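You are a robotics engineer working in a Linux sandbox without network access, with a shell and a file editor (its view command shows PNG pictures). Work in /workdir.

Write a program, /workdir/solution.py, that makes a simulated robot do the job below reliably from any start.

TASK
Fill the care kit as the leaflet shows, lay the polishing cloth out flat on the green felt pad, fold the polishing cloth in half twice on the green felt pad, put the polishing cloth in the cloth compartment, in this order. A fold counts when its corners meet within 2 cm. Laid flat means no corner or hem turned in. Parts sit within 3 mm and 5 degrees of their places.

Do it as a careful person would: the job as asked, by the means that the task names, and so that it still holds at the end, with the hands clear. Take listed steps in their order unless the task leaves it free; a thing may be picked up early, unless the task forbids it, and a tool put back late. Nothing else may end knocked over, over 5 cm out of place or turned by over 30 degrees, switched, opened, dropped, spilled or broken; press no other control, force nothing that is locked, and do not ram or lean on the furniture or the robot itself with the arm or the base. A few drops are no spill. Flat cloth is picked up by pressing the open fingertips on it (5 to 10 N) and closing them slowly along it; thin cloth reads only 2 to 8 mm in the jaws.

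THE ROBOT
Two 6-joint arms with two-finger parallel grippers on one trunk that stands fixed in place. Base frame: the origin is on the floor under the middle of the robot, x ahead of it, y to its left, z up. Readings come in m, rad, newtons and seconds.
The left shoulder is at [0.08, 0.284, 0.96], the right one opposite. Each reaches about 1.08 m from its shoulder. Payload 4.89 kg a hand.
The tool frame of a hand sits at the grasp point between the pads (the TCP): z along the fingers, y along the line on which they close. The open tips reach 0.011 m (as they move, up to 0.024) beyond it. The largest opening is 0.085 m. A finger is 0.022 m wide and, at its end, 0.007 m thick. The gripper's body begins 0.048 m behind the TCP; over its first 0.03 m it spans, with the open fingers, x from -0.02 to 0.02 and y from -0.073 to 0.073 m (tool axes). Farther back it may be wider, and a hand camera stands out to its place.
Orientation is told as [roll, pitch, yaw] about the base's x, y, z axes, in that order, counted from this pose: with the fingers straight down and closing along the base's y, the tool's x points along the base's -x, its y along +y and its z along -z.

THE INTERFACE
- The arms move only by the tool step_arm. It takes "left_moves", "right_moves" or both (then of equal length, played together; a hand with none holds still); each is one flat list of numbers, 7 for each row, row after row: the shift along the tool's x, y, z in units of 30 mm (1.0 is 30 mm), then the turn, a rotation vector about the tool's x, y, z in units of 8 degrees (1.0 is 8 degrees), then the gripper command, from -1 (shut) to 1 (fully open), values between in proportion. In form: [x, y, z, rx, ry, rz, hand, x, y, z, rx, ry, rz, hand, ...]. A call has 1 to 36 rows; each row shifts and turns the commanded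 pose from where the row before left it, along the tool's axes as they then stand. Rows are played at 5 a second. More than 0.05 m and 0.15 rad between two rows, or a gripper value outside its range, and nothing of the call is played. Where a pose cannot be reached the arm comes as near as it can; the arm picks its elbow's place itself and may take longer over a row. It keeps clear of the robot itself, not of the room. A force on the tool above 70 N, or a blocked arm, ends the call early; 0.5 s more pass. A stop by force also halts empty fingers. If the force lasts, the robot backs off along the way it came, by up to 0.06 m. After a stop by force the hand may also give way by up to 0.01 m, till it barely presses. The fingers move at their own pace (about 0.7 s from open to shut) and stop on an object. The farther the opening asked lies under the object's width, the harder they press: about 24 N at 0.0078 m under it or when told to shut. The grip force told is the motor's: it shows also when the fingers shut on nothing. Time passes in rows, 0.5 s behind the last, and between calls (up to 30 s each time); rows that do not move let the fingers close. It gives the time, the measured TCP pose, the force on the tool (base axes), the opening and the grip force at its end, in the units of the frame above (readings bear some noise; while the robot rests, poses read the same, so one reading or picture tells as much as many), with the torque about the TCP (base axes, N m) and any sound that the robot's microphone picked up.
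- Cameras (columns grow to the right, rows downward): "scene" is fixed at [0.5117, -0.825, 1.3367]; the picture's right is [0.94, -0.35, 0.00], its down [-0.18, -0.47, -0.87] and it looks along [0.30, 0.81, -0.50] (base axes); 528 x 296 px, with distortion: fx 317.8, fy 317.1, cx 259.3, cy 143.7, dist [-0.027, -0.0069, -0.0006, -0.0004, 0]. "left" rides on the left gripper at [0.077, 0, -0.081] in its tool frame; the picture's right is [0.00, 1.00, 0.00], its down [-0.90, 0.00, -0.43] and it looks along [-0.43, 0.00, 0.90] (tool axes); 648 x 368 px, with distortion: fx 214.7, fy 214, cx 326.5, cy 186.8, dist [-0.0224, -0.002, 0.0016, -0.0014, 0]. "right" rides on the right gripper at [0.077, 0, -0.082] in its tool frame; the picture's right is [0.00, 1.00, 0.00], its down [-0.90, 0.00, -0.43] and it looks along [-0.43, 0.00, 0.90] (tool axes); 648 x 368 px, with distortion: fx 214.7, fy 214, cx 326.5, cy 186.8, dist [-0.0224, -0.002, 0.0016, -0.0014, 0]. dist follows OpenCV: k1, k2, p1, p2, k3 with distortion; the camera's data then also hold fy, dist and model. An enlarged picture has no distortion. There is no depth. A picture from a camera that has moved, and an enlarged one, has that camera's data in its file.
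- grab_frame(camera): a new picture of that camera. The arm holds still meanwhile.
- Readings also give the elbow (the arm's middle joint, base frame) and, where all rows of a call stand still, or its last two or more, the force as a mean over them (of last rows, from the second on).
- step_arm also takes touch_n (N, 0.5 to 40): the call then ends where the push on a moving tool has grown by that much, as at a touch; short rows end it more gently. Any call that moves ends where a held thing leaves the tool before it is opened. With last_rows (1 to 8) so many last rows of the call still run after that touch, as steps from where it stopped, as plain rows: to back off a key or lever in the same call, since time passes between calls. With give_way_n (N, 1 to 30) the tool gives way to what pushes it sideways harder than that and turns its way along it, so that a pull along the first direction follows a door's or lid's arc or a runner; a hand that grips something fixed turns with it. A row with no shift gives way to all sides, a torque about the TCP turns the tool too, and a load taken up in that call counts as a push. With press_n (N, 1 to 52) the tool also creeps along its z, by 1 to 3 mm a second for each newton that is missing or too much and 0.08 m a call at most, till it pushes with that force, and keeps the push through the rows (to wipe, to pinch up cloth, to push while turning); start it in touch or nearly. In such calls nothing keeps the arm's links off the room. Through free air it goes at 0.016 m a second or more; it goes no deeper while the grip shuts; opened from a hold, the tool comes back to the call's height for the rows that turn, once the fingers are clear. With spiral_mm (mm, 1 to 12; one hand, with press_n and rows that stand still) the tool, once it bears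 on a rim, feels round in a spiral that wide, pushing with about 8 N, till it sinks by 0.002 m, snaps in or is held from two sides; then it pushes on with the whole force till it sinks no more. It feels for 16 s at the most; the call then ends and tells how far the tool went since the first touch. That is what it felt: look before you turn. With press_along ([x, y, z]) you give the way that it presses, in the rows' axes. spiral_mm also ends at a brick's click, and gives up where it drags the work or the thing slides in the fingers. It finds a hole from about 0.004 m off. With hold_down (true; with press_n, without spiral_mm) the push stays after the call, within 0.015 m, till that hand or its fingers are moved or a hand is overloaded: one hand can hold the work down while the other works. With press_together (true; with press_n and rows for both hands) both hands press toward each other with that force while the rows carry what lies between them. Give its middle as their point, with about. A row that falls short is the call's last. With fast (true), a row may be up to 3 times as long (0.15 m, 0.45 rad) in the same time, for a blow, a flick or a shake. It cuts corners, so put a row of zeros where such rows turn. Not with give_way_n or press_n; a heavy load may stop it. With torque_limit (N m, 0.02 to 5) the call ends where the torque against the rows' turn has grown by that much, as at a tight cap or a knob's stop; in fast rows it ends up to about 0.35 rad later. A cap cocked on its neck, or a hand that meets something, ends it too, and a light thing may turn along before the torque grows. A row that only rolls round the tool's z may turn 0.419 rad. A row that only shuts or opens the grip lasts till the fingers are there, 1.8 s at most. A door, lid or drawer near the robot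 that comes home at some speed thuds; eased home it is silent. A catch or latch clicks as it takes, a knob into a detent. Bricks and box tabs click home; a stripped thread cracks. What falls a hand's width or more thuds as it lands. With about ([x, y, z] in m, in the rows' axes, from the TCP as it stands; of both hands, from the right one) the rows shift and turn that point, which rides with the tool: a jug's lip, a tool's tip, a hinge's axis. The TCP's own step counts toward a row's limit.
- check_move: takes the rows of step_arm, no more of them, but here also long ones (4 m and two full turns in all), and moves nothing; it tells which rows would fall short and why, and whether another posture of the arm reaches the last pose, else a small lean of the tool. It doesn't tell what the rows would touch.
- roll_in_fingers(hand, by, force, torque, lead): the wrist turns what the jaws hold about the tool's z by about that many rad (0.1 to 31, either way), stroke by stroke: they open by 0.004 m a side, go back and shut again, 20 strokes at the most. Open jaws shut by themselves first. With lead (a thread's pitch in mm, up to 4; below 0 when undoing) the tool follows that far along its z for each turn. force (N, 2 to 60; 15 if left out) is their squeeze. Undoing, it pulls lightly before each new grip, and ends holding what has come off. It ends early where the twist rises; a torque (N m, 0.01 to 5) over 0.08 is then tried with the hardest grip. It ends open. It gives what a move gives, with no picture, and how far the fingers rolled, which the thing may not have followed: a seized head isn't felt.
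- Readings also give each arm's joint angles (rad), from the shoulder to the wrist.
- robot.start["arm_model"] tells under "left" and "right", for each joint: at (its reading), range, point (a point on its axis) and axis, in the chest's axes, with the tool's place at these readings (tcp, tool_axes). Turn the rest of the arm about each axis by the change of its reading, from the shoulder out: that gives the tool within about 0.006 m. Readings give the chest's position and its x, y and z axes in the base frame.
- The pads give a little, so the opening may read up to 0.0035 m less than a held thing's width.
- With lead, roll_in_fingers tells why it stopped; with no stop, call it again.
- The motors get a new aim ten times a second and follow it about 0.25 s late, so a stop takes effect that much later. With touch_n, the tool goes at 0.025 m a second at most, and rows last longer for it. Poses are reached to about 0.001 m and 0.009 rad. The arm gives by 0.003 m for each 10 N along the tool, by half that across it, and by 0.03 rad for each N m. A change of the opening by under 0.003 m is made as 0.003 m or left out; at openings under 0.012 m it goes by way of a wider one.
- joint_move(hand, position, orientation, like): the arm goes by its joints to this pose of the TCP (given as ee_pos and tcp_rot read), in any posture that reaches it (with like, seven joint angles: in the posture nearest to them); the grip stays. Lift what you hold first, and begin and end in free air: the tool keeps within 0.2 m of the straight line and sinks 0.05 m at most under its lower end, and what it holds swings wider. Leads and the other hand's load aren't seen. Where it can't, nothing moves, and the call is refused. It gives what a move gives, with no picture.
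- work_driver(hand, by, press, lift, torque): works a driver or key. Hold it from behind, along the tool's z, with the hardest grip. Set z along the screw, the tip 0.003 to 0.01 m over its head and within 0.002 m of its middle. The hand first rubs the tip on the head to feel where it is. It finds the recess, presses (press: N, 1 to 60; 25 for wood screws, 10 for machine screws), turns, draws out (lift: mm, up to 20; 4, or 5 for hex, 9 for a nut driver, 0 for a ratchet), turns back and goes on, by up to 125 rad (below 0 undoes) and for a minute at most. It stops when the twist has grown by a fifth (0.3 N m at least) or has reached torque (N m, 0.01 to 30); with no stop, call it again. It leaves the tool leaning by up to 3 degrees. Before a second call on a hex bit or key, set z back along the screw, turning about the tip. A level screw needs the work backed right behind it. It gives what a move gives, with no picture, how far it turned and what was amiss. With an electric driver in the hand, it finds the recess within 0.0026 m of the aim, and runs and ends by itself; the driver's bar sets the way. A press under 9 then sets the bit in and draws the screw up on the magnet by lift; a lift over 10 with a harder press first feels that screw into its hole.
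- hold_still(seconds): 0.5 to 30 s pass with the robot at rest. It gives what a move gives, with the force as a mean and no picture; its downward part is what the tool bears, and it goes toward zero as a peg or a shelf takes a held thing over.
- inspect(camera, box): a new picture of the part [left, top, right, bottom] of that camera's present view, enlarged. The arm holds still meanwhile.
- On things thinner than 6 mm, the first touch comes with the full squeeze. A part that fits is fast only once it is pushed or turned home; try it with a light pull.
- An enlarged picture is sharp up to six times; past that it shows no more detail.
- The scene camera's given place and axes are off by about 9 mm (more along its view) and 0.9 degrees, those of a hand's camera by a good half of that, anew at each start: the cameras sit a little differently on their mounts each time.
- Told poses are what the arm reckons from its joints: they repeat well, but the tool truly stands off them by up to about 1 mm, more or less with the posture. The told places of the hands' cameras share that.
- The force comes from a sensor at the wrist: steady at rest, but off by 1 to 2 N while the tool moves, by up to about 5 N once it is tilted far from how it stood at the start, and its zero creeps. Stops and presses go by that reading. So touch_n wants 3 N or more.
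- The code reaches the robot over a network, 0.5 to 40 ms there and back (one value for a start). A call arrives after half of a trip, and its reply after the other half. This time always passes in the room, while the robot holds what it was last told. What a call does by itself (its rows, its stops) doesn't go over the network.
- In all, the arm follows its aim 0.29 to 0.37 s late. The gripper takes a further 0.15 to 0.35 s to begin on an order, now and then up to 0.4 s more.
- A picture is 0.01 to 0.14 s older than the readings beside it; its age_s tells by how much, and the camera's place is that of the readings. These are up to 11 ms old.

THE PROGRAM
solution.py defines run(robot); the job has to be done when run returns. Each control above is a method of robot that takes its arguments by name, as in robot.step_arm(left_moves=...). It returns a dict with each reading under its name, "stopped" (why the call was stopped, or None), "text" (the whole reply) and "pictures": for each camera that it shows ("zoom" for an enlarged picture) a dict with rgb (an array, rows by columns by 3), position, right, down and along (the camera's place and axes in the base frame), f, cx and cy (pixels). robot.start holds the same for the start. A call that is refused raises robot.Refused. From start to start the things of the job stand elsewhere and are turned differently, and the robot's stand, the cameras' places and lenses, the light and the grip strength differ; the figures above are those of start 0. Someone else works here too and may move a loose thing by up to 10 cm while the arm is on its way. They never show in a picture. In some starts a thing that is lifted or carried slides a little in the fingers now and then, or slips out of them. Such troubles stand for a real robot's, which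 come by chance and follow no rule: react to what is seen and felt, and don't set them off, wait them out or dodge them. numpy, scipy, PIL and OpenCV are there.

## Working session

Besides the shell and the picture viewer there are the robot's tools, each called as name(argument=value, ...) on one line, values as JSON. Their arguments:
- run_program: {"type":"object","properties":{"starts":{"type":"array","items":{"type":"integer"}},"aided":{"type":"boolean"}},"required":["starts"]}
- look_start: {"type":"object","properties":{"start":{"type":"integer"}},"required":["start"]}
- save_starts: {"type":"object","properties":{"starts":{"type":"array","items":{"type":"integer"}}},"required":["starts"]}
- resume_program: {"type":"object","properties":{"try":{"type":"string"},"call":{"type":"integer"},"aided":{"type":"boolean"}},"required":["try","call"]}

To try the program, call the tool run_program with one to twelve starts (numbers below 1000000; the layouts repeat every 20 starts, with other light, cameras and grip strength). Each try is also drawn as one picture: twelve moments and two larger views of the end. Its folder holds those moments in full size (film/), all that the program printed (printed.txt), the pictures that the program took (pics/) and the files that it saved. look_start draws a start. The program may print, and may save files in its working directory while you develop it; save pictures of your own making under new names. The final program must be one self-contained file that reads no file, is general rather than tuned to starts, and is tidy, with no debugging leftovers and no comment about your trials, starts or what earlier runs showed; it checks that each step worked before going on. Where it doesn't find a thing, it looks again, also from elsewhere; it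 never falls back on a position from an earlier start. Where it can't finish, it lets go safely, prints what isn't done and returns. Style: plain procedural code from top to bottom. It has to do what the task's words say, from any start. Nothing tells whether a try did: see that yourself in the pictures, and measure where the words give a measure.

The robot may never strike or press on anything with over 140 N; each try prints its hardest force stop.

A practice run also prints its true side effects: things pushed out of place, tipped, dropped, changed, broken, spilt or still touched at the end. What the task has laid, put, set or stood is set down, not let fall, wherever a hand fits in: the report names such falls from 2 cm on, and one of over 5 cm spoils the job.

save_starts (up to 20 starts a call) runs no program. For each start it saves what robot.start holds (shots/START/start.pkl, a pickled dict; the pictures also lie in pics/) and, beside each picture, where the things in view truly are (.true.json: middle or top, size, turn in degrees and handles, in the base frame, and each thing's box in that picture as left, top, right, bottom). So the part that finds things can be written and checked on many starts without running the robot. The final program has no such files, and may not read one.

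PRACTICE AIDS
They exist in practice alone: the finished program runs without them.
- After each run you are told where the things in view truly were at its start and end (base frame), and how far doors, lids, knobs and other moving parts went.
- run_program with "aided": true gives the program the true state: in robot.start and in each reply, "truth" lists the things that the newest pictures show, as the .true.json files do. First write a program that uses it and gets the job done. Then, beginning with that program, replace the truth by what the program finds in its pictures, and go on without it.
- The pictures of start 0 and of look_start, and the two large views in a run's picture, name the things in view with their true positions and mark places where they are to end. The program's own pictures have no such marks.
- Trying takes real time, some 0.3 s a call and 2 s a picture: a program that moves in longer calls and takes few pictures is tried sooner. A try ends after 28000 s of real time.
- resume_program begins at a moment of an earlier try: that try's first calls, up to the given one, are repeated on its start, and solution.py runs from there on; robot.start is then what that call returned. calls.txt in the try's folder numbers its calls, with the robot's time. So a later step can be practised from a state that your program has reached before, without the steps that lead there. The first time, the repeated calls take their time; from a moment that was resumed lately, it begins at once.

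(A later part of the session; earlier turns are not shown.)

run_program(starts=[419,420,421,422,423,424,425,426,427,428,429,430], aided=true)

```text
start 419: the program ran to its end; ended at 648 s after 388 calls; force stops 0; side effects: kit brush on the floor; picture: runs/126_start419/film.png
truly, at the start (base frame, m): cork block middle [0.748, -0.152, 0.755], turned -114.0 degrees; wax tin middle [0.676, -0.061, 0.756], turned -94.0 degrees; wax brush middle [0.672, -0.253, 0.77], turned 28.0 degrees; oil bottle middle [0.756, -0.291, 0.786], turned 53.0 degrees; yellow wax stick middle [0.814, -0.483, 0.771], turned 130.0 degrees; red wax stick middle [0.735, -0.043, 0.771], turned 24.0 degrees; black wax stick middle [0.811, -0.436, 0.771], turned -11.0 degrees; polishing cloth middle [0.932, 0.45, 0.757], its own corners [[0.825, 0.445, 0.742], [0.858, 0.377, 0.748], [1.022, 0.483, 0.741], [0.915, 0.553, 0.741]], 28% lying open; green felt pad top [0.845, 0.165, 0.743], turned -90.0 degrees; cloth compartment top [0.912, -0.15, 0.746], turned -90.0 degrees; care kit tray middle [0.912, -0.22, 0.757], turned -90.0 degrees
truly, at the end (base frame, m): cork block middle [0.883, -0.287, 0.761], turned -90.0 degrees; wax tin middle [0.97, -0.289, 0.762], turned -78.0 degrees; wax brush middle [0.743, -0.417, 0.022], turned -93.0 degrees; oil bottle middle [0.668, -0.506, 0.757], turned 64.0 degrees; yellow wax stick middle [0.814, -0.483, 0.771], turned 130.0 degrees; red wax stick middle [0.736, -0.081, 0.749], turned 1.0 degrees; black wax stick middle [0.811, -0.436, 0.771], turned -11.0 degrees; polishing cloth middle [0.913, -0.144, 0.749], its own corners [[0.84, -0.073, 0.748], [0.842, -0.078, 0.752], [0.852, -0.066, 0.747], [0.842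, -0.075, 0.747]], 26% lying open; green felt pad top [0.845, 0.165, 0.743], turned -90.0 degrees; cloth compartment top [0.912, -0.148, 0.746], turned -90.0 degrees; care kit tray middle [0.912, -0.218, 0.757], turned -90.0 degrees
The job is done.
! DROP wax tin over [-0.039, 0.005, 0.075]
! fetch True
! #81 t=122.9 carry/<genexpr> r q=[0.776, 0.078  w=0.0446 stopped in row 3 (right hand): the held thing left the tool;
! ok wax tin 129
! DROP wax brush wall [-0.101, -0.082, 0.097]
! #147 t=225.3 search_for/stand_up r q=[0.7112,  w=0.0187 stopped in row 14 (right hand): the held thing left the tool
! stand_up wax brush False
! fetch False
! fetch False
! fetch False
! fetch False
! STUCK wax brush
= kit 436 probes 11 worst 791
= end True [[-2, 5, -4], [-10, -9, 0], [6, 5, -3], 'max', 16]
648 1052

start 420: the program ran to its end; ended at 445 s after 277 calls; force stops 0; side effects: none; picture: runs/126_start420/film.png
truly, at the start (base frame, m): cork block middle [0.742, -0.123, 0.755], turned 178.0 degrees; wax tin middle [0.687, -0.008, 0.756], turned -85.0 degrees; wax brush middle [0.757, -0.22, 0.77], turned -63.0 degrees; oil bottle middle [0.757, -0.307, 0.786], turned -105.0 degrees; yellow wax stick middle [0.7, -0.277, 0.771], turned -88.0 degrees; red wax stick middle [0.686, -0.15, 0.771], turned 168.0 degrees; black wax stick middle [0.776, -0.425, 0.771], turned 149.0 degrees; polishing cloth middle [0.948, 0.533, 0.757], its own corners [[0.846, 0.575, 0.741], [0.845, 0.498, 0.75], [1.034, 0.529, 0.741], [0.968, 0.628, 0.742]], 30% lying open; green felt pad top [0.845, 0.215, 0.743], turned -90.0 degrees; cloth compartment top [0.912, -0.1, 0.746], turned -90.0 degrees; care kit tray middle [0.912, -0.17, 0.757], turned -90.0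 degrees
truly, at the end (base frame, m): cork block middle [0.733, -0.124, 0.755], turned -175.0 degrees; wax tin middle [0.787, 0.102, 0.771], turned -62.0 degrees; wax brush middle [0.757, -0.22, 0.77], turned -63.0 degrees; oil bottle middle [0.757, -0.307, 0.786], turned -105.0 degrees; yellow wax stick middle [0.7, -0.277, 0.771], turned -88.0 degrees; red wax stick middle [0.686, -0.15, 0.771], turned 168.0 degrees; black wax stick middle [0.776, -0.425, 0.771], turned 149.0 degrees; polishing cloth middle [0.827, 0.214, 0.747], its own corners [[1.001, 0.324, 0.744], [0.917, 0.045, 0.748], [0.666, 0.092, 0.743], [0.715, 0.376, 0.744]], 88% lying open; green felt pad top [0.845, 0.215, 0.743], turned -90.0 degrees; cloth compartment top [0.912, -0.1, 0.746], turned -90.0 degrees; care kit tray middle [0.912, -0.17, 0.757], turned -90.0 degrees
Stopped, as the cloth does not lie flat. Not done: lay the cloth out flat; fold the cloth twice; put the cloth in its compartment.
! DROP wax tin wall [-0.12, 0.075, 0.075]
! fetch True
! fetch True
! STUCK wax tin
= kit 306 probes  worst 413
= flat False draws 1 strokes 7 ((0.77, 0.88), [255, 288, 291, 291, 388, 407])
445 721

start 421: the program ran to its end; ended at 500 s after 306 calls; force stops 0; side effects: none; picture: runs/126_start421/film.png
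truly, at the start (base frame, m): cork block middle [0.743, -0.076, 0.755], turned -88.0 degrees; wax tin middle [0.747, -0.001, 0.756], turned 93.0 degrees; wax brush middle [0.668, -0.162, 0.77], turned -174.0 degrees; oil bottle middle [0.734, -0.317, 0.786], turned 154.0 degrees; yellow wax stick middle [0.839, -0.391, 0.771], turned 150.0 degrees; red wax stick middle [0.675, -0.275, 0.771], turned -86.0 degrees; black wax stick middle [0.673, -0.094, 0.771], turned -63.0 degrees; polishing cloth middle [0.89, 0.503, 0.758], its own corners [[0.814, 0.563, 0.756], [0.79, 0.495, 0.749], [0.984, 0.458, 0.741], [0.955, 0.592, 0.741]], 27% lying open; green felt pad top [0.845, 0.215, 0.743], turned -90.0 degrees; cloth compartment top [0.912, -0.1, 0.746], turned -90.0 degrees
truly, at the end (base frame, m): cork block middle [0.883, -0.237, 0.761], turned -90.0 degrees; wax tin middle [0.969, -0.239, 0.762], turned 83.0 degrees; wax brush middle [0.971, -0.303, 0.776], turned 176.0 degrees; oil bottle middle [0.916, -0.302, 0.792], turned 151.0 degrees; yellow wax stick middle [0.839, -0.391, 0.771], turned 150.0 degrees; red wax stick middle [0.776, 0.119, 0.774], turned -71.0 degrees; black wax stick middle [0.673, -0.094, 0.771], turned -63.0 degrees; polishing cloth middle [0.838, 0.214, 0.746], its own corners [[1.012, 0.323, 0.748], [0.936, 0.043, 0.752], [0.675, 0.095, 0.744], [0.725, 0.381, 0.744]], 91% lying open; green felt pad top [0.845, 0.215, 0.743], turned -90.0 degrees; cloth compartment top [0.913, -0.098, 0.746], turned -90.0 degrees; care kit tray middle [0.912, -0.168, 0.757], turned -90.0 degrees
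Stopped, as the cloth does not lie flat. Not done: lay the cloth out flat; fold the cloth twice; put the cloth in its compartment.
! DROP oil bottle over [-0.028, -0.137, 0.096]
! ok oil bottle 55
! DROP red wax stick wall [-0.101, -0.144, 0.109]
! fetch True
! fetch True
! fetch True
! STUCK red wax stick
= kit 370 probes 1111 worst 447
= flat False draws 1 strokes 7 ((0.768, 0.91), [266, 290, 290, 293, 399, 407])
500 765

start 422: the program ran to its end; ended at 828 s after 486 calls; force stops 0; side effects: none; picture: runs/126_start422/film.png
truly, at the start (base frame, m): cork block middle [0.752, -0.131, 0.755], turned -90.0 degrees; wax tin middle [0.757, -0.05, 0.756], turned -58.0 degrees; wax brush middle [0.75, -0.31, 0.77], turned 153.0 degrees; oil bottle middle [0.671, -0.068, 0.786], turned -131.0 degrees; yellow wax stick middle [0.691, -0.425, 0.771], turned 44.0 degrees; red wax stick middle [0.731, -0.386, 0.771], turned -48.0 degrees; black wax stick middle [0.677, -0.156, 0.771], turned 173.0 degrees; polishing cloth middle [0.911, 0.526, 0.759], its own corners [[0.82, 0.546, 0.746], [0.835, 0.468, 0.756], [0.999, 0.542, 0.741], [0.944, 0.636, 0.741]], 26% lying open; green felt pad top [0.845, 0.165, 0.743], turned -90.0 degrees; cloth compartment top [0.912, -0.15, 0.746], turned -90.0 degrees; care kit tray middle [0.912, -0.22, 0.757], turned -90.0 degrees
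truly, at the end (base frame, m): cork block middle [0.883, -0.286, 0.761], turned -90.0 degrees; wax tin middle [0.97, -0.289, 0.762], turned -68.0 degrees; wax brush middle [0.971, -0.353, 0.776], turned -163.0 degrees; oil bottle middle [0.915, -0.353, 0.792], turned -130.0 degrees; yellow wax stick middle [0.836, -0.331, 0.777], turned 44.0 degrees; red wax stick middle [0.835, -0.369, 0.777], turned -48.0 degrees; black wax stick middle [0.833, -0.286, 0.771], turned -179.0 degrees; polishing cloth middle [0.917, -0.149, 0.749], its own corners [[0.844, -0.078, 0.748], [0.845, -0.086, 0.751], [0.856, -0.076, 0.747], [0.849, -0.08, 0.747]], 27% lying open; green felt pad top [0.845, 0.165, 0.743], turned -90.0 degrees; cloth compartment top [0.912, -0.148, 0.746], turned -90.0 degrees; care kit tray middle [0.912, -0.218, 0.757], turned -90.0 degrees
The job is done.
! DROP cork block over [-0.069, -0.021, 0.075]
! fetch True
! ok cork block 95
! DROP wax brush wall [-0.119, -0.098, 0.096]
! stand_up wax brush True
! ok wax brush 74
! DROP black wax stick over [-0.073, -0.1, 0.129]
! fetch False
! fetch False
! fetch False
! fetch False
! fetch False
! fetch False
! fetch False
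! STUCK black wax stick
= kit 615 probes 111111 worst 74
= end True [[-1, 8, -3], [-7, -4, 0], [8, 4, -2], 'max', 15]
828 1358

start 423: the program ran to its end; ended at 548 s after 340 calls; force stops 0; side effects: none; picture: runs/126_start423/film.png
truly, at the start (base frame, m): cork block middle [0.653, -0.134, 0.755], turned -90.0 degrees; wax tin middle [0.653, -0.056, 0.756], turned 169.0 degrees; wax brush middle [0.694, -0.377, 0.77], turned 8.0 degrees; oil bottle middle [0.668, -0.221, 0.786], turned -110.0 degrees; yellow wax stick middle [0.636, -0.363, 0.771], turned -131.0 degrees; red wax stick middle [0.735, -0.537, 0.771], turned -172.0 degrees; black wax stick middle [0.673, -0.459, 0.771], turned -133.0 degrees; polishing cloth middle [0.787, 0.511, 0.757], its own corners [[0.694, 0.546, 0.741], [0.695, 0.467, 0.749], [0.872, 0.515, 0.741], [0.86, 0.607, 0.743]], 28% lying open; green felt pad top [0.795, 0.165, 0.743], turned -90.0 degrees; cloth compartment top [0.862, -0.15, 0.746], turned -90.0 degrees; care kit tray middle [0.862, -0.22, 0.757], turned -90.0 degrees
truly, at the end (base frame, m): cork block middle [0.832, -0.288, 0.761], turned -90.0 degrees; wax tin middle [0.918, -0.289, 0.762], turned 169.0 degrees; wax brush middle [0.922, -0.354, 0.776], turned 7.0 degrees; oil bottle middle [0.818, -0.296, 0.793], turned -89.0 degrees; yellow wax stick middle [0.636, -0.363, 0.771], turned -131.0 degrees; red wax stick middle [0.735, -0.537, 0.771], turned -172.0 degrees; black wax stick middle [0.673, -0.459, 0.771], turned -133.0 degrees; polishing cloth middle [0.869, -0.147, 0.749], its own corners [[0.795, -0.076, 0.748], [0.796, -0.083, 0.753], [0.807, -0.076, 0.747], [0.799, -0.078, 0.747]], 27% lying open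; green felt pad top [0.795, 0.165, 0.743], turned -90.0 degrees; cloth compartment top [0.862, -0.149, 0.746], turned -90.0 degrees; care kit tray middle [0.862, -0.219, 0.757], turned -90.0 degrees
The job is done.
! DROP oil bottle over [-0.085, -0.075, 0.096]
! fetch False
! fetch False
! fetch False
! fetch False
! fetch False
! fetch False
! fetch False
! STUCK oil bottle
= kit 341 probes 111 worst 182
= end True [[-1, 7, -5], [-8, -2, 0], [8, 2, -4], 'max', 14]
548 1001

start 424: the program ran to its end; ended at 729 s after 406 calls; force stops 0; side effects: none; picture: runs/126_start424/film.png
truly, at the start (base frame, m): cork block middle [0.689, -0.104, 0.755], turned -93.0 degrees; wax tin middle [0.712, -0.344, 0.756], turned 77.0 degrees; wax brush middle [0.627, -0.329, 0.77], turned -93.0 degrees; oil bottle middle [0.614, -0.265, 0.786], turned -2.0 degrees; yellow wax stick middle [0.714, -0.506, 0.771], turned -4.0 degrees; red wax stick middle [0.717, -0.262, 0.771], turned 30.0 degrees; black wax stick middle [0.898, -0.501, 0.771], turned -16.0 degrees; polishing cloth middle [0.872, 0.437, 0.757], its own corners [[0.802, 0.449, 0.741], [0.786, 0.382, 0.749], [0.955, 0.456, 0.741], [0.882, 0.538, 0.741]], 25% lying open; green felt pad top [0.795, 0.115, 0.743], turned -90.0 degrees; cloth compartment top [0.862, -0.2, 0.746], turned -90.0 degrees; care kit tray middle [0.862, -0.27, 0.757], turned -90.0 degrees
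truly, at the end (base frame, m): cork block middle [0.832, -0.335, 0.761], turned -90.0 degrees; wax tin middle [0.921, -0.339, 0.762], turned 78.0 degrees; wax brush middle [0.922, -0.402, 0.776], turned -124.0 degrees; oil bottle middle [0.867, -0.403, 0.792], turned -4.0 degrees; yellow wax stick middle [0.786, -0.38, 0.777], turned -5.0 degrees; red wax stick middle [0.785, -0.418, 0.777], turned 30.0 degrees; black wax stick middle [0.819, -0.4, 0.777], turned -146.0 degrees; polishing cloth middle [0.866, -0.198, 0.749], its own corners [[0.792, -0.128, 0.748], [0.794, -0.133, 0.75], [0.803, -0.128, 0.747], [0.796, -0.129, 0.747]], 27% lying open; green felt pad top [0.795, 0.115, 0.743], turned -90.0 degrees; cloth compartment top [0.863, -0.198, 0.746], turned -90.0 degrees; care kit tray middle [0.862, -0.268, 0.757], turned -90.0 degrees
The job is done.
! DROP wax tin over [-0.036, -0.072, 0.075]
! fetch True
! ok wax tin 107
! DROP wax brush wall [-0.107, -0.092, 0.096]
! #124 t=203.9 search_for/stand_up r q=[0.7345,  w=0.0192 stopped in row 5 (right hand): the held thing left the tool;
! stand_up wax brush False
! stand_up wax brush True
! ok wax brush 150
! DROP black wax stick over [-0.021, -0.16, 0.129]
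! fetch True
! stand_up black wax stick True
! ok black wax stick 138
= kit 516 probes 11123111 worst 2
= end True [[-2, 5, -2], [-7, -1, 0], [6, 2, -2], 'max', 11]
729 1146

start 425: the program ran to its end; ended at 917 s after 522 calls; force stops 0; side effects: none; picture: runs/126_start425/film.png
truly, at the start (base frame, m): cork block middle [0.66, -0.166, 0.755], turned 94.0 degrees; wax tin middle [0.7, -0.092, 0.756], turned -87.0 degrees; wax brush middle [0.716, -0.259, 0.77], turned -115.0 degrees; oil bottle middle [0.668, -0.332, 0.786], turned 10.0 degrees; yellow wax stick middle [0.65, -0.48, 0.771], turned 3.0 degrees; red wax stick middle [0.663, -0.244, 0.771], turned 84.0 degrees; black wax stick middle [0.647, -0.393, 0.771], turned 97.0 degrees; polishing cloth middle [0.795, 0.476, 0.756], its own corners [[0.685, 0.485, 0.741], [0.709, 0.412, 0.75], [0.871, 0.496, 0.741], [0.841, 0.581, 0.741]], 29% lying open; green felt pad top [0.795, 0.115, 0.743], turned -90.0 degrees; cloth compartment top [0.862, -0.2, 0.746], turned -90.0 degrees; care kit tray middle [0.862, -0.27, 0.757], turned -90.0 degrees
truly, at the end (base frame, m): cork block middle [0.832, -0.337, 0.761], turned 90.0 degrees; wax tin middle [0.919, -0.339, 0.762], turned -87.0 degrees; wax brush middle [0.92, -0.403, 0.776], turned -165.0 degrees; oil bottle middle [0.865, -0.403, 0.792], turned -147.0 degrees; yellow wax stick middle [0.786, -0.381, 0.777], turned 3.0 degrees; red wax stick middle [0.785, -0.419, 0.777], turned 83.0 degrees; black wax stick middle [0.819, -0.399, 0.777], turned 96.0 degrees; polishing cloth middle [0.865, -0.196, 0.749], its own corners [[0.789, -0.127, 0.749], [0.791, -0.132, 0.751], [0.802, -0.127, 0.747], [0.794, -0.128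, 0.748]], 26% lying open; green felt pad top [0.795, 0.115, 0.743], turned -90.0 degrees; cloth compartment top [0.862, -0.198, 0.746], turned -90.0 degrees; care kit tray middle [0.862, -0.268, 0.757], turned -90.0 degrees
The job is done.
! DROP cork block wall [-0.112, 0.013, 0.075]
! fetch True
! ok cork block 97
! stand_up wax brush True
! DROP wax brush over [0.0, -0.044, 0.097]
! fetch True
! fetch True
! fetch True
! fetch True
! fetch True
! stand_up wax brush True
! ok wax brush 401
! stand_up oil bottle True
! DROP oil bottle over [-0.097, 0.06, 0.095]
! ok oil bottle 96
= kit 712 probes 1311111 worst 2
= end True [[-2, 5, -2], [-8, -1, 1], [8, 2, -2], 'max', 13]
917 1433

start 426: the program ran to its end; ended at 570 s after 322 calls; force stops 0; side effects: none; picture: runs/126_start426/film.png
truly, at the start (base frame, m): cork block middle [0.671, -0.163, 0.755], turned -71.0 degrees; wax tin middle [0.676, -0.055, 0.756], turned -82.0 degrees; wax brush middle [0.715, -0.524, 0.77], turned -51.0 degrees; oil bottle middle [0.717, -0.283, 0.786], turned 118.0 degrees; yellow wax stick middle [0.636, -0.459, 0.771], turned 116.0 degrees; red wax stick middle [0.653, -0.281, 0.771], turned -88.0 degrees; black wax stick middle [0.652, -0.358, 0.771], turned -99.0 degrees; polishing cloth middle [0.813, 0.548, 0.755], its own corners [[0.731, 0.549, 0.741], [0.729, 0.48, 0.75], [0.919, 0.574, 0.741], [0.802, 0.639, 0.741]], 29% lying open; green felt pad top [0.795, 0.165, 0.743], turned -90.0 degrees; cloth compartment top [0.862, -0.15, 0.746], turned -90.0 degrees
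truly, at the end (base frame, m): cork block middle [0.833, -0.287, 0.761], turned -90.0 degrees; wax tin middle [0.92, -0.287, 0.762], turned -174.0 degrees; wax brush middle [0.92, -0.353, 0.776], turned -53.0 degrees; oil bottle middle [0.864, -0.353, 0.792], turned 118.0 degrees; yellow wax stick middle [0.786, -0.33, 0.777], turned 115.0 degrees; red wax stick middle [0.785, -0.368, 0.777], turned -88.0 degrees; black wax stick middle [0.818, -0.35, 0.777], turned -109.0 degrees; polishing cloth middle [0.864, -0.147, 0.749], its own corners [[0.789, -0.08, 0.747], [0.792, -0.083, 0.75], [0.802, -0.074, 0.747], [0.793, -0.08, 0.747]], 26% lying open; green felt pad top [0.795, 0.165, 0.743], turned -90.0 degrees; cloth compartment top [0.863, -0.148, 0.746], turned -90.0 degrees; care kit tray middle [0.862, -0.218, 0.757], turned -90.0 degrees
The job is done.
! DROP wax tin over [-0.035, -0.002, 0.075]
! fetch True
! stand_up wax tin True
! ok wax tin 151
! DROP wax brush wall [0.015, -0.171, 0.097]
! ok wax brush 48
! DROP black wax stick wall [-0.121, -0.135, 0.109]
! ok black wax stick 52
= kit 364 probes 1111111 worst 2
= end True [[-3, 3, -3], [-9, -6, 0], [7, 4, -2], 'max', 14]
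570 977

start 427: the program ran to its end; ended at 613 s after 341 calls; force stops 0; side effects: none; picture: runs/126_start427/film.png
truly, at the start (base frame, m): cork block middle [0.669, -0.192, 0.755], turned 106.0 degrees; wax tin middle [0.67, -0.067, 0.756], turned -107.0 degrees; wax brush middle [0.696, -0.291, 0.77], turned -3.0 degrees; oil bottle middle [0.779, -0.436, 0.786], turned -110.0 degrees; yellow wax stick middle [0.691, -0.342, 0.771], turned -128.0 degrees; red wax stick middle [0.73, -0.413, 0.771], turned 91.0 degrees; black wax stick middle [0.66, -0.5, 0.771], turned 45.0 degrees; polishing cloth middle [0.806, 0.419, 0.756], its own corners [[0.698, 0.436, 0.747], [0.721, 0.362, 0.749], [0.902, 0.429, 0.741], [0.87, 0.509, 0.741]], 29% lying open; green felt pad top [0.795, 0.165, 0.743], turned -90.0 degrees; cloth compartment top [0.862, -0.15, 0.746], turned -90.0 degrees; care kit tray middle [0.862, -0.22, 0.757], turned -90.0 degrees
truly, at the end (base frame, m): cork block middle [0.832, -0.287, 0.761], turned 90.0 degrees; wax tin middle [0.918, -0.289, 0.773], turned 138.0 degrees; wax brush middle [0.921, -0.354, 0.776], turned -14.0 degrees; oil bottle middle [0.864, -0.354, 0.792], turned -102.0 degrees; yellow wax stick middle [0.786, -0.33, 0.777], turned -79.0 degrees; red wax stick middle [0.784, -0.37, 0.777], turned 91.0 degrees; black wax stick middle [0.818, -0.351, 0.777], turned 45.0 degrees; polishing cloth middle [0.868, -0.148, 0.749], its own corners [[0.793, -0.079, 0.747], [0.795, -0.082, 0.751], [0.806, -0.075, 0.747], [0.797, -0.08, 0.747]], 27% lying open; green felt pad top [0.795, 0.165, 0.743], turned -90.0 degrees; cloth compartment top [0.862, -0.149, 0.746], turned -90.0 degrees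; care kit tray middle [0.862, -0.219, 0.757], turned -90.0 degrees
The job is done.
! DROP wax tin wall [-0.115, 0.086, 0.075]
! ok wax tin 56
! DROP oil bottle over [-0.017, -0.155, 0.098]
! ok oil bottle 57
! DROP yellow wax stick over [-0.093, -0.114, 0.128]
! fetch False
! fetch True
! stand_up yellow wax stick True
! ok yellow wax stick 155
= kit 382 probes 1111111 worst 12
= end True [[-2, 3, -4], [-9, -5, 0], [8, 3, -2], 'max', 14]
613 1043

start 428: the program ran to its end; ended at 747 s after 430 calls; force stops 0; side effects: none; picture: runs/126_start428/film.png
truly, at the start (base frame, m): cork block middle [0.735, -0.18, 0.755], turned 99.0 degrees; wax tin middle [0.702, -0.076, 0.756], turned 173.0 degrees; wax brush middle [0.838, -0.513, 0.77], turned -90.0 degrees; oil bottle middle [0.725, -0.264, 0.786], turned 82.0 degrees; yellow wax stick middle [0.784, -0.277, 0.771], turned -104.0 degrees; red wax stick middle [0.683, -0.375, 0.771], turned 87.0 degrees; black wax stick middle [0.84, -0.419, 0.771], turned 63.0 degrees; polishing cloth middle [0.831, 0.504, 0.756], its own corners [[0.73, 0.5, 0.741], [0.766, 0.43, 0.749], [0.912, 0.546, 0.741], [0.797, 0.59, 0.741]], 26% lying open; green felt pad top [0.845, 0.165, 0.743], turned -90.0 degrees; cloth compartment top [0.912, -0.15, 0.746], turned -90.0 degrees
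truly, at the end (base frame, m): cork block middle [0.88, -0.287, 0.761], turned 90.0 degrees; wax tin middle [0.968, -0.287, 0.762], turned 170.0 degrees; wax brush middle [0.969, -0.354, 0.776], turned -155.0 degrees; oil bottle middle [0.913, -0.354, 0.792], turned -166.0 degrees; yellow wax stick middle [0.833, -0.331, 0.777], turned 100.0 degrees; red wax stick middle [0.834, -0.37, 0.777], turned 86.0 degrees; black wax stick middle [0.867, -0.35, 0.777], turned 12.0 degrees; polishing cloth middle [0.918, -0.146, 0.749], its own corners [[0.843, -0.078, 0.747], [0.847, -0.08, 0.75], [0.857, -0.071, 0.747], [0.847, -0.079, 0.747]], 27% lying open; green felt pad top [0.845, 0.165, 0.743], turned -90.0 degrees; cloth compartment top [0.912, -0.149, 0.746], turned -91.0 degrees; care kit tray middle [0.911, -0.219, 0.757], turned -91.0 degrees
The job is done.
! DROP cork block wall [-0.114, 0.012, 0.075]
! fetch True
! ok cork block 114
! DROP wax brush over [0.048, -0.148, 0.097]
! fetch True
! stand_up wax brush True
! ok wax brush 122
! DROP oil bottle over [-0.077, -0.098, 0.096]
! stand_up oil bottle True
! ok oil bottle 77
! fetch True
! stand_up yellow wax stick True
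= kit 544 probes 1111111 worst 3
= end True [[-4, 2, -3], [-10, -8, 0], [7, 4, -2], 'max', 16]
746 1214

start 429: the program ran to its end; ended at 684 s after 401 calls; force stops 0; side effects: none; picture: runs/126_start429/film.png
truly, at the start (base frame, m): cork block middle [0.683, -0.308, 0.755], turned -81.0 degrees; wax tin middle [0.653, -0.19, 0.756], turned -100.0 degrees; wax brush middle [0.663, -0.402, 0.77], turned 107.0 degrees; oil bottle middle [0.722, -0.177, 0.786], turned -174.0 degrees; yellow wax stick middle [0.704, -0.62, 0.771], turned 46.0 degrees; red wax stick middle [0.72, -0.231, 0.771], turned -95.0 degrees; black wax stick middle [0.698, -0.547, 0.771], turned -170.0 degrees; polishing cloth middle [0.758, 0.36, 0.756], its own corners [[0.655, 0.396, 0.743], [0.665, 0.324, 0.751], [0.855, 0.336, 0.741], [0.802, 0.464, 0.741]], 30% lying open; green felt pad top [0.795, 0.065, 0.743], turned -90.0 degrees; cloth compartment top [0.862, -0.25, 0.746], turned -90.0 degrees; care kit tray middle [0.862, -0.32, 0.757], turned -90.0 degrees
truly, at the end (base frame, m): cork block middle [0.832, -0.387, 0.761], turned -90.0 degrees; wax tin middle [0.921, -0.388, 0.762], turned -101.0 degrees; wax brush middle [0.733, -0.473, 0.762], turned 174.0 degrees; oil bottle middle [0.722, -0.177, 0.786], turned -174.0 degrees; yellow wax stick middle [0.704, -0.62, 0.771], turned 46.0 degrees; red wax stick middle [0.745, -0.227, 0.769], turned -98.0 degrees; black wax stick middle [0.698, -0.547, 0.771], turned -170.0 degrees; polishing cloth middle [0.865, -0.245, 0.749], its own corners [[0.789, -0.177, 0.749], [0.794, -0.18, 0.751], [0.802, -0.172, 0.747], [0.795, -0.177, 0.748]], 27% lying open; green felt pad top [0.795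, 0.065, 0.743], turned -90.0 degrees; cloth compartment top [0.862, -0.248, 0.746], turned -90.0 degrees; care kit tray middle [0.862, -0.318, 0.757], turned -90.0 degrees
The job is done.
! DROP cork block over [-0.089, -0.037, 0.075]
! fetch True
! ok cork block 107
! DROP wax brush wall [-0.126, -0.097, 0.098]
! stand_up wax brush False
! stand_up wax brush False
! stand_up wax brush False
! fetch False
! stand_up wax brush False
! fetch False
! stand_up wax brush False
! fetch False
! stand_up wax brush False
! fetch False
! stand_up wax brush False
! fetch False
! STUCK wax brush
= kit 475 probes 11 worst 311
= end True [[-5, 3, -2], [-7, -5, 1], [7, 4, -2], 'max', 14]
684 1198

start 430: the program ran to its end; ended at 524 s after 306 calls; force stops 0; side effects: kit brush on the floor; picture: runs/126_start430/film.png
truly, at the start (base frame, m): cork block middle [0.698, -0.188, 0.755], turned -95.0 degrees; wax tin middle [0.645, -0.095, 0.756], turned -58.0 degrees; wax brush middle [0.684, -0.55, 0.77], turned -96.0 degrees; oil bottle middle [0.675, -0.259, 0.786], turned -121.0 degrees; yellow wax stick middle [0.71, -0.387, 0.771], turned -129.0 degrees; red wax stick middle [0.711, -0.329, 0.771], turned -61.0 degrees; black wax stick middle [0.617, -0.227, 0.771], turned 140.0 degrees; polishing cloth middle [0.843, 0.474, 0.758], its own corners [[0.76, 0.499, 0.742], [0.764, 0.425, 0.755], [0.949, 0.478, 0.741], [0.847, 0.566, 0.741]], 26% lying open; green felt pad top [0.795, 0.115, 0.743], turned -90.0 degrees; cloth compartment top [0.862, -0.2, 0.746], turned -90.0 degrees; care kit tray middle [0.862, -0.27, 0.757], turned -90.0 degrees
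truly, at the end (base frame, m): cork block middle [0.832, -0.336, 0.761], turned -90.0 degrees; wax tin middle [0.919, -0.337, 0.762], turned -59.0 degrees; wax brush middle [0.446, -0.158, 0.022], turned 42.0 degrees; oil bottle middle [0.675, -0.259, 0.786], turned -121.0 degrees; yellow wax stick middle [0.71, -0.387, 0.771], turned -129.0 degrees; red wax stick middle [0.711, -0.329, 0.771], turned -61.0 degrees; black wax stick middle [0.617, -0.227, 0.771], turned 140.0 degrees; polishing cloth middle [0.869, -0.193, 0.749], its own corners [[0.794, -0.125, 0.747], [0.796, -0.13, 0.75], [0.808, -0.119, 0.747], [0.797, -0.127, 0.747]], 27% lying open; green felt pad top [0.795, 0.115, 0.743], turned -90.0 degrees; cloth compartment top [0.862, -0.197, 0.746], turned -90.0 degrees; care kit tray middle [0.862, -0.267, 0.757], turned -90.0 degrees
The job is done.
! DROP cork block over [-0.079, -0.012, 0.074]
! fetch True
! ok cork block 101
! DROP wax brush wall [-0.011, -0.179, 0.098]
! #124 t=202.2 search_for/stand_up r q=[0.6602,  w=0.0 stopped in row 26 (right hand): the held thing left the tool; t
! stand_up wax brush False
! STUCK wax brush
= kit 312 probes 11 worst 924
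= end True [[-2, 5, -3], [-11, -8, 0], [8, 4, -2], 'max', 17]
524 924
```

```bash
cd /workdir && wc -l src/*.py && cat src/00_head.py src/10_motion.py
```

```text
   47 src/00_head.py
  160 src/10_motion.py
  293 src/20_vision.py
  364 src/30_find.py
  158 src/35_survey.py
  394 src/40_kit.py
  229 src/50_spread.py
  335 src/60_fold.py
   34 src/70_run.py
 2014 total
"""Fill the care kit, lay the polishing cloth flat, fold it twice and put it in its compartment."""
import cv2
import numpy as np
from scipy import ndimage
from scipy.spatial import ConvexHull
from scipy.spatial.transform import Rotation

HANDS = ("left", "right")
UP = np.array([0.0, 0.0, 1.0])
QUARTER = np.pi / 2

# What the robot knows at the moment: last readings, grip commands, camera corrections, things found.
S = {}


def vec(*values):
    return np.array(values, float)


def unit(v):
    return v / (np.linalg.norm(v) + 1e-12)


def heading(angle):
    return vec(np.cos(angle), np.sin(angle), 0)


def bearing(v):
    return float(np.arctan2(v[1], v[0]))


def wrap(angle, period=2 * np.pi):
    return (angle + period / 2) % period - period / 2


def turn(angle):
    return Rotation.from_rotvec([0, 0, angle]).as_matrix()


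def at_height(p, z):
    return vec(p[0], p[1], z)


def apart(a, b):
    return float(np.hypot(a[0] - b[0], a[1] - b[1]))


# ---------------------------------------------------------------- moving the arms
#
# A pose is [x, y, z, yaw, lean x, lean y]: the place of the shut fingertips, the turn of the hand
# about its fingers, and the way in which the fingers are tipped from straight down (rad).

FINGERS_DOWN = np.diag([-1.0, 1.0, -1.0])
TIP = 0.023
WIDEST = 0.085
LONGEST_STRETCH = 0.80


def pose(tip, yaw=0.0, lean=(0.0, 0.0)):
    return vec(tip[0], tip[1], tip[2], yaw, lean[0], lean[1])


def shifted(q, by):
    return q + np.r_[by, 0, 0, 0]


def tool_axes(q):
    return Rotation.from_rotvec([q[5], -q[4], 0]).as_matrix() @ turn(q[3]) @ FINGERS_DOWN


def at_level(q, z):
    return shifted(q, (z - q[2]) * UP)


def advanced(q, by):
    return shifted(q, by * tool_axes(q)[:, 2])


def tip_shortfall(width):
    """How far open fingertips stay behind the place of shut ones."""
    return 0.013 * (width / WIDEST) ** 2.7


def finger_boxes(width):
    """One finger and its half of the gripper's body, as boxes in the tool's axes, from the shut tip."""
    end, half = -tip_shortfall(width), width / 2
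    return [((-0.011, half, end - 0.012), (0.011, half + 0.008, end)),
            ((-0.011, half, end - 0.039), (0.011, half + 0.013, end - 0.012)),
            ((-0.014, half, end - 0.057), (0.014, half + 0.027, end - 0.036)),
            ((-0.020, 0.4 * half + 0.003, -0.087), (0.020, 0.5 * half + 0.053, end - 0.058)),
            ((-0.020, 0.0, -0.100), (0.020, 0.047, -0.071))]


def pose_of(tip, axes):
    lean = unit(axes[:2, 2]) * np.arccos(np.clip(-axes[2, 2], -1, 1))
    return pose(tip, bearing((tool_axes(pose(tip, 0, lean)) @ FINGERS_DOWN).T @ -axes[:, 0]), lean)


def here(hand):
    axes = Rotation.from_euler("xyz", S["now"][hand + "_tcp_rot"]).as_matrix() @ FINGERS_DOWN
    q = pose_of(vec(*S["now"][hand + "_ee_pos"]) + TIP * axes[:, 2], axes)
    outward = arm_plane(hand, q[:3] - 0.265 * axes[:, 2])
    q[3] = outward + wrap(q[3] - outward)
    return q


def opening(hand):
    return S["now"][hand + "_width"]


def arm_plane(hand, wrist):
    """Bearing of the plane in which the arm bends when its wrist is at this point."""
    out = wrist - S["base"][hand]
    side = 0.134 if hand == "left" else -0.134
    return bearing(out) + np.arcsin(np.clip(side / np.hypot(out[0], out[1]), -1, 1))


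def stretch(hand, q):
    """Distance that upper arm and forearm have to span for a pose."""
    along = tool_axes(q)[:, 2]
    wrist = q[:3] - 0.265 * along
    across = heading(arm_plane(hand, wrist) + QUARTER)
    span = wrist - 0.1 * unit(np.cross(along, across)) - S["base"][hand]
    return np.linalg.norm(span - across * (span @ across))


def reachable(hand, tip, yaw=0.0, lean=(0.0, 0.0)):
    """The pose, with the fingers tipped outward no more than the arm's reach demands."""
    outward = unit((tip - S["base"][hand])[:2])
    for extra in np.arange(0, 1.0, 0.02):
        q = pose(tip, yaw, np.add(lean, extra * outward))
        if stretch(hand, q) < LONGEST_STRETCH:
            break
    return q


def rows_between(a, b, count, width):
    rows = []
    points = [a + (b - a) * k / count for k in range(count + 1)]
    for p, q in zip(points, points[1:]):
        was, will = tool_axes(p), tool_axes(q)
        shift = was.T @ (q[:3] - TIP * will[:, 2] - p[:3] + TIP * was[:, 2])
        spin = Rotation.from_matrix(was.T @ will).as_rotvec()
        grip = np.clip(2 * width / WIDEST - 1, -1, 1)
        rows.append([float(v) for v in (*shift / 0.03, *spin / np.radians(8), grip)])
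    return rows


def follow(ways, step=0.04, widths=None, **options):
    """Play poses for one hand or, in step, for both. Returns whether the last ones were reached."""
    rows = {hand: [] for hand in ways}
    last = {hand: here(hand) for hand in ways}
    for k in range(len(next(iter(ways.values())))):
        count = 1
        for hand, way in ways.items():
            change = way[k] - last[hand]
            turning = abs(change[3]) + np.linalg.norm(change[4:])
            count = max(count, np.ceil(np.linalg.norm(change[:3]) / step), np.ceil(turning / 0.14))
        for hand, way in ways.items():
            if widths is not None:
                S["grip"][hand] = widths[k]
            rows[hand] += rows_between(last[hand], way[k], int(count), S["grip"][hand])
            last[hand] = way[k]
    for first in range(0, len(next(iter(rows.values()))), 36):
        moves = {hand + "_moves": sum(rows[hand][first:first + 36], []) for hand in ways}
        S["now"] = S["robot"].step_arm(**moves, **options)
        if S["now"]["stopped"] or "reach" in S["now"]["text"] or "would meet" in S["now"]["text"]:
            break
    return not S["now"]["stopped"] and all(
        np.linalg.norm(here(hand)[:3] - last[hand][:3]) < 0.012 for hand in ways)


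def move(hand, *way, step=0.04, width=None, **options):
    if width is not None:
        S["grip"][hand] = width
    return follow({hand: way}, step, **options)


def settle(hand, q):
    """Take out what the arm still lags behind a pose."""
    if np.linalg.norm(here(hand)[:3] - q[:3]) > 0.0014:
        move(hand, q)


def set_grip(hands, width):
    follow({hand: [here(hand)] * 2 for hand in hands}, widths=[width] * 2)


def touched():
    return "as was asked" in (S["now"]["stopped"] or "")


def begin(robot):
    start = robot.start
    chest = vec(*start["chest position"])
    S.clear()
    S.update(robot=robot, now=start, grey={}, mount={}, grip={}, base={}, camera={})
    for hand in HANDS:
        S["mount"][hand] = np.zeros(6)
        S["grip"][hand] = opening(hand)
        S["base"][hand] = chest + start["arm_model"][hand]["point"][0]
        q, pic = here(hand), start["pictures"][hand]
        view = np.column_stack([pic["right"], pic["down"], pic["along"]])
        lens = {key: pic[key] for key in ("f", "fy", "cx", "cy", "dist") if key in pic}
        S["camera"][hand] = (tool_axes(q).T @ (pic["position"] - q[:3]), tool_axes(q).T @ view, lens, pic["rgb"].shape)
```

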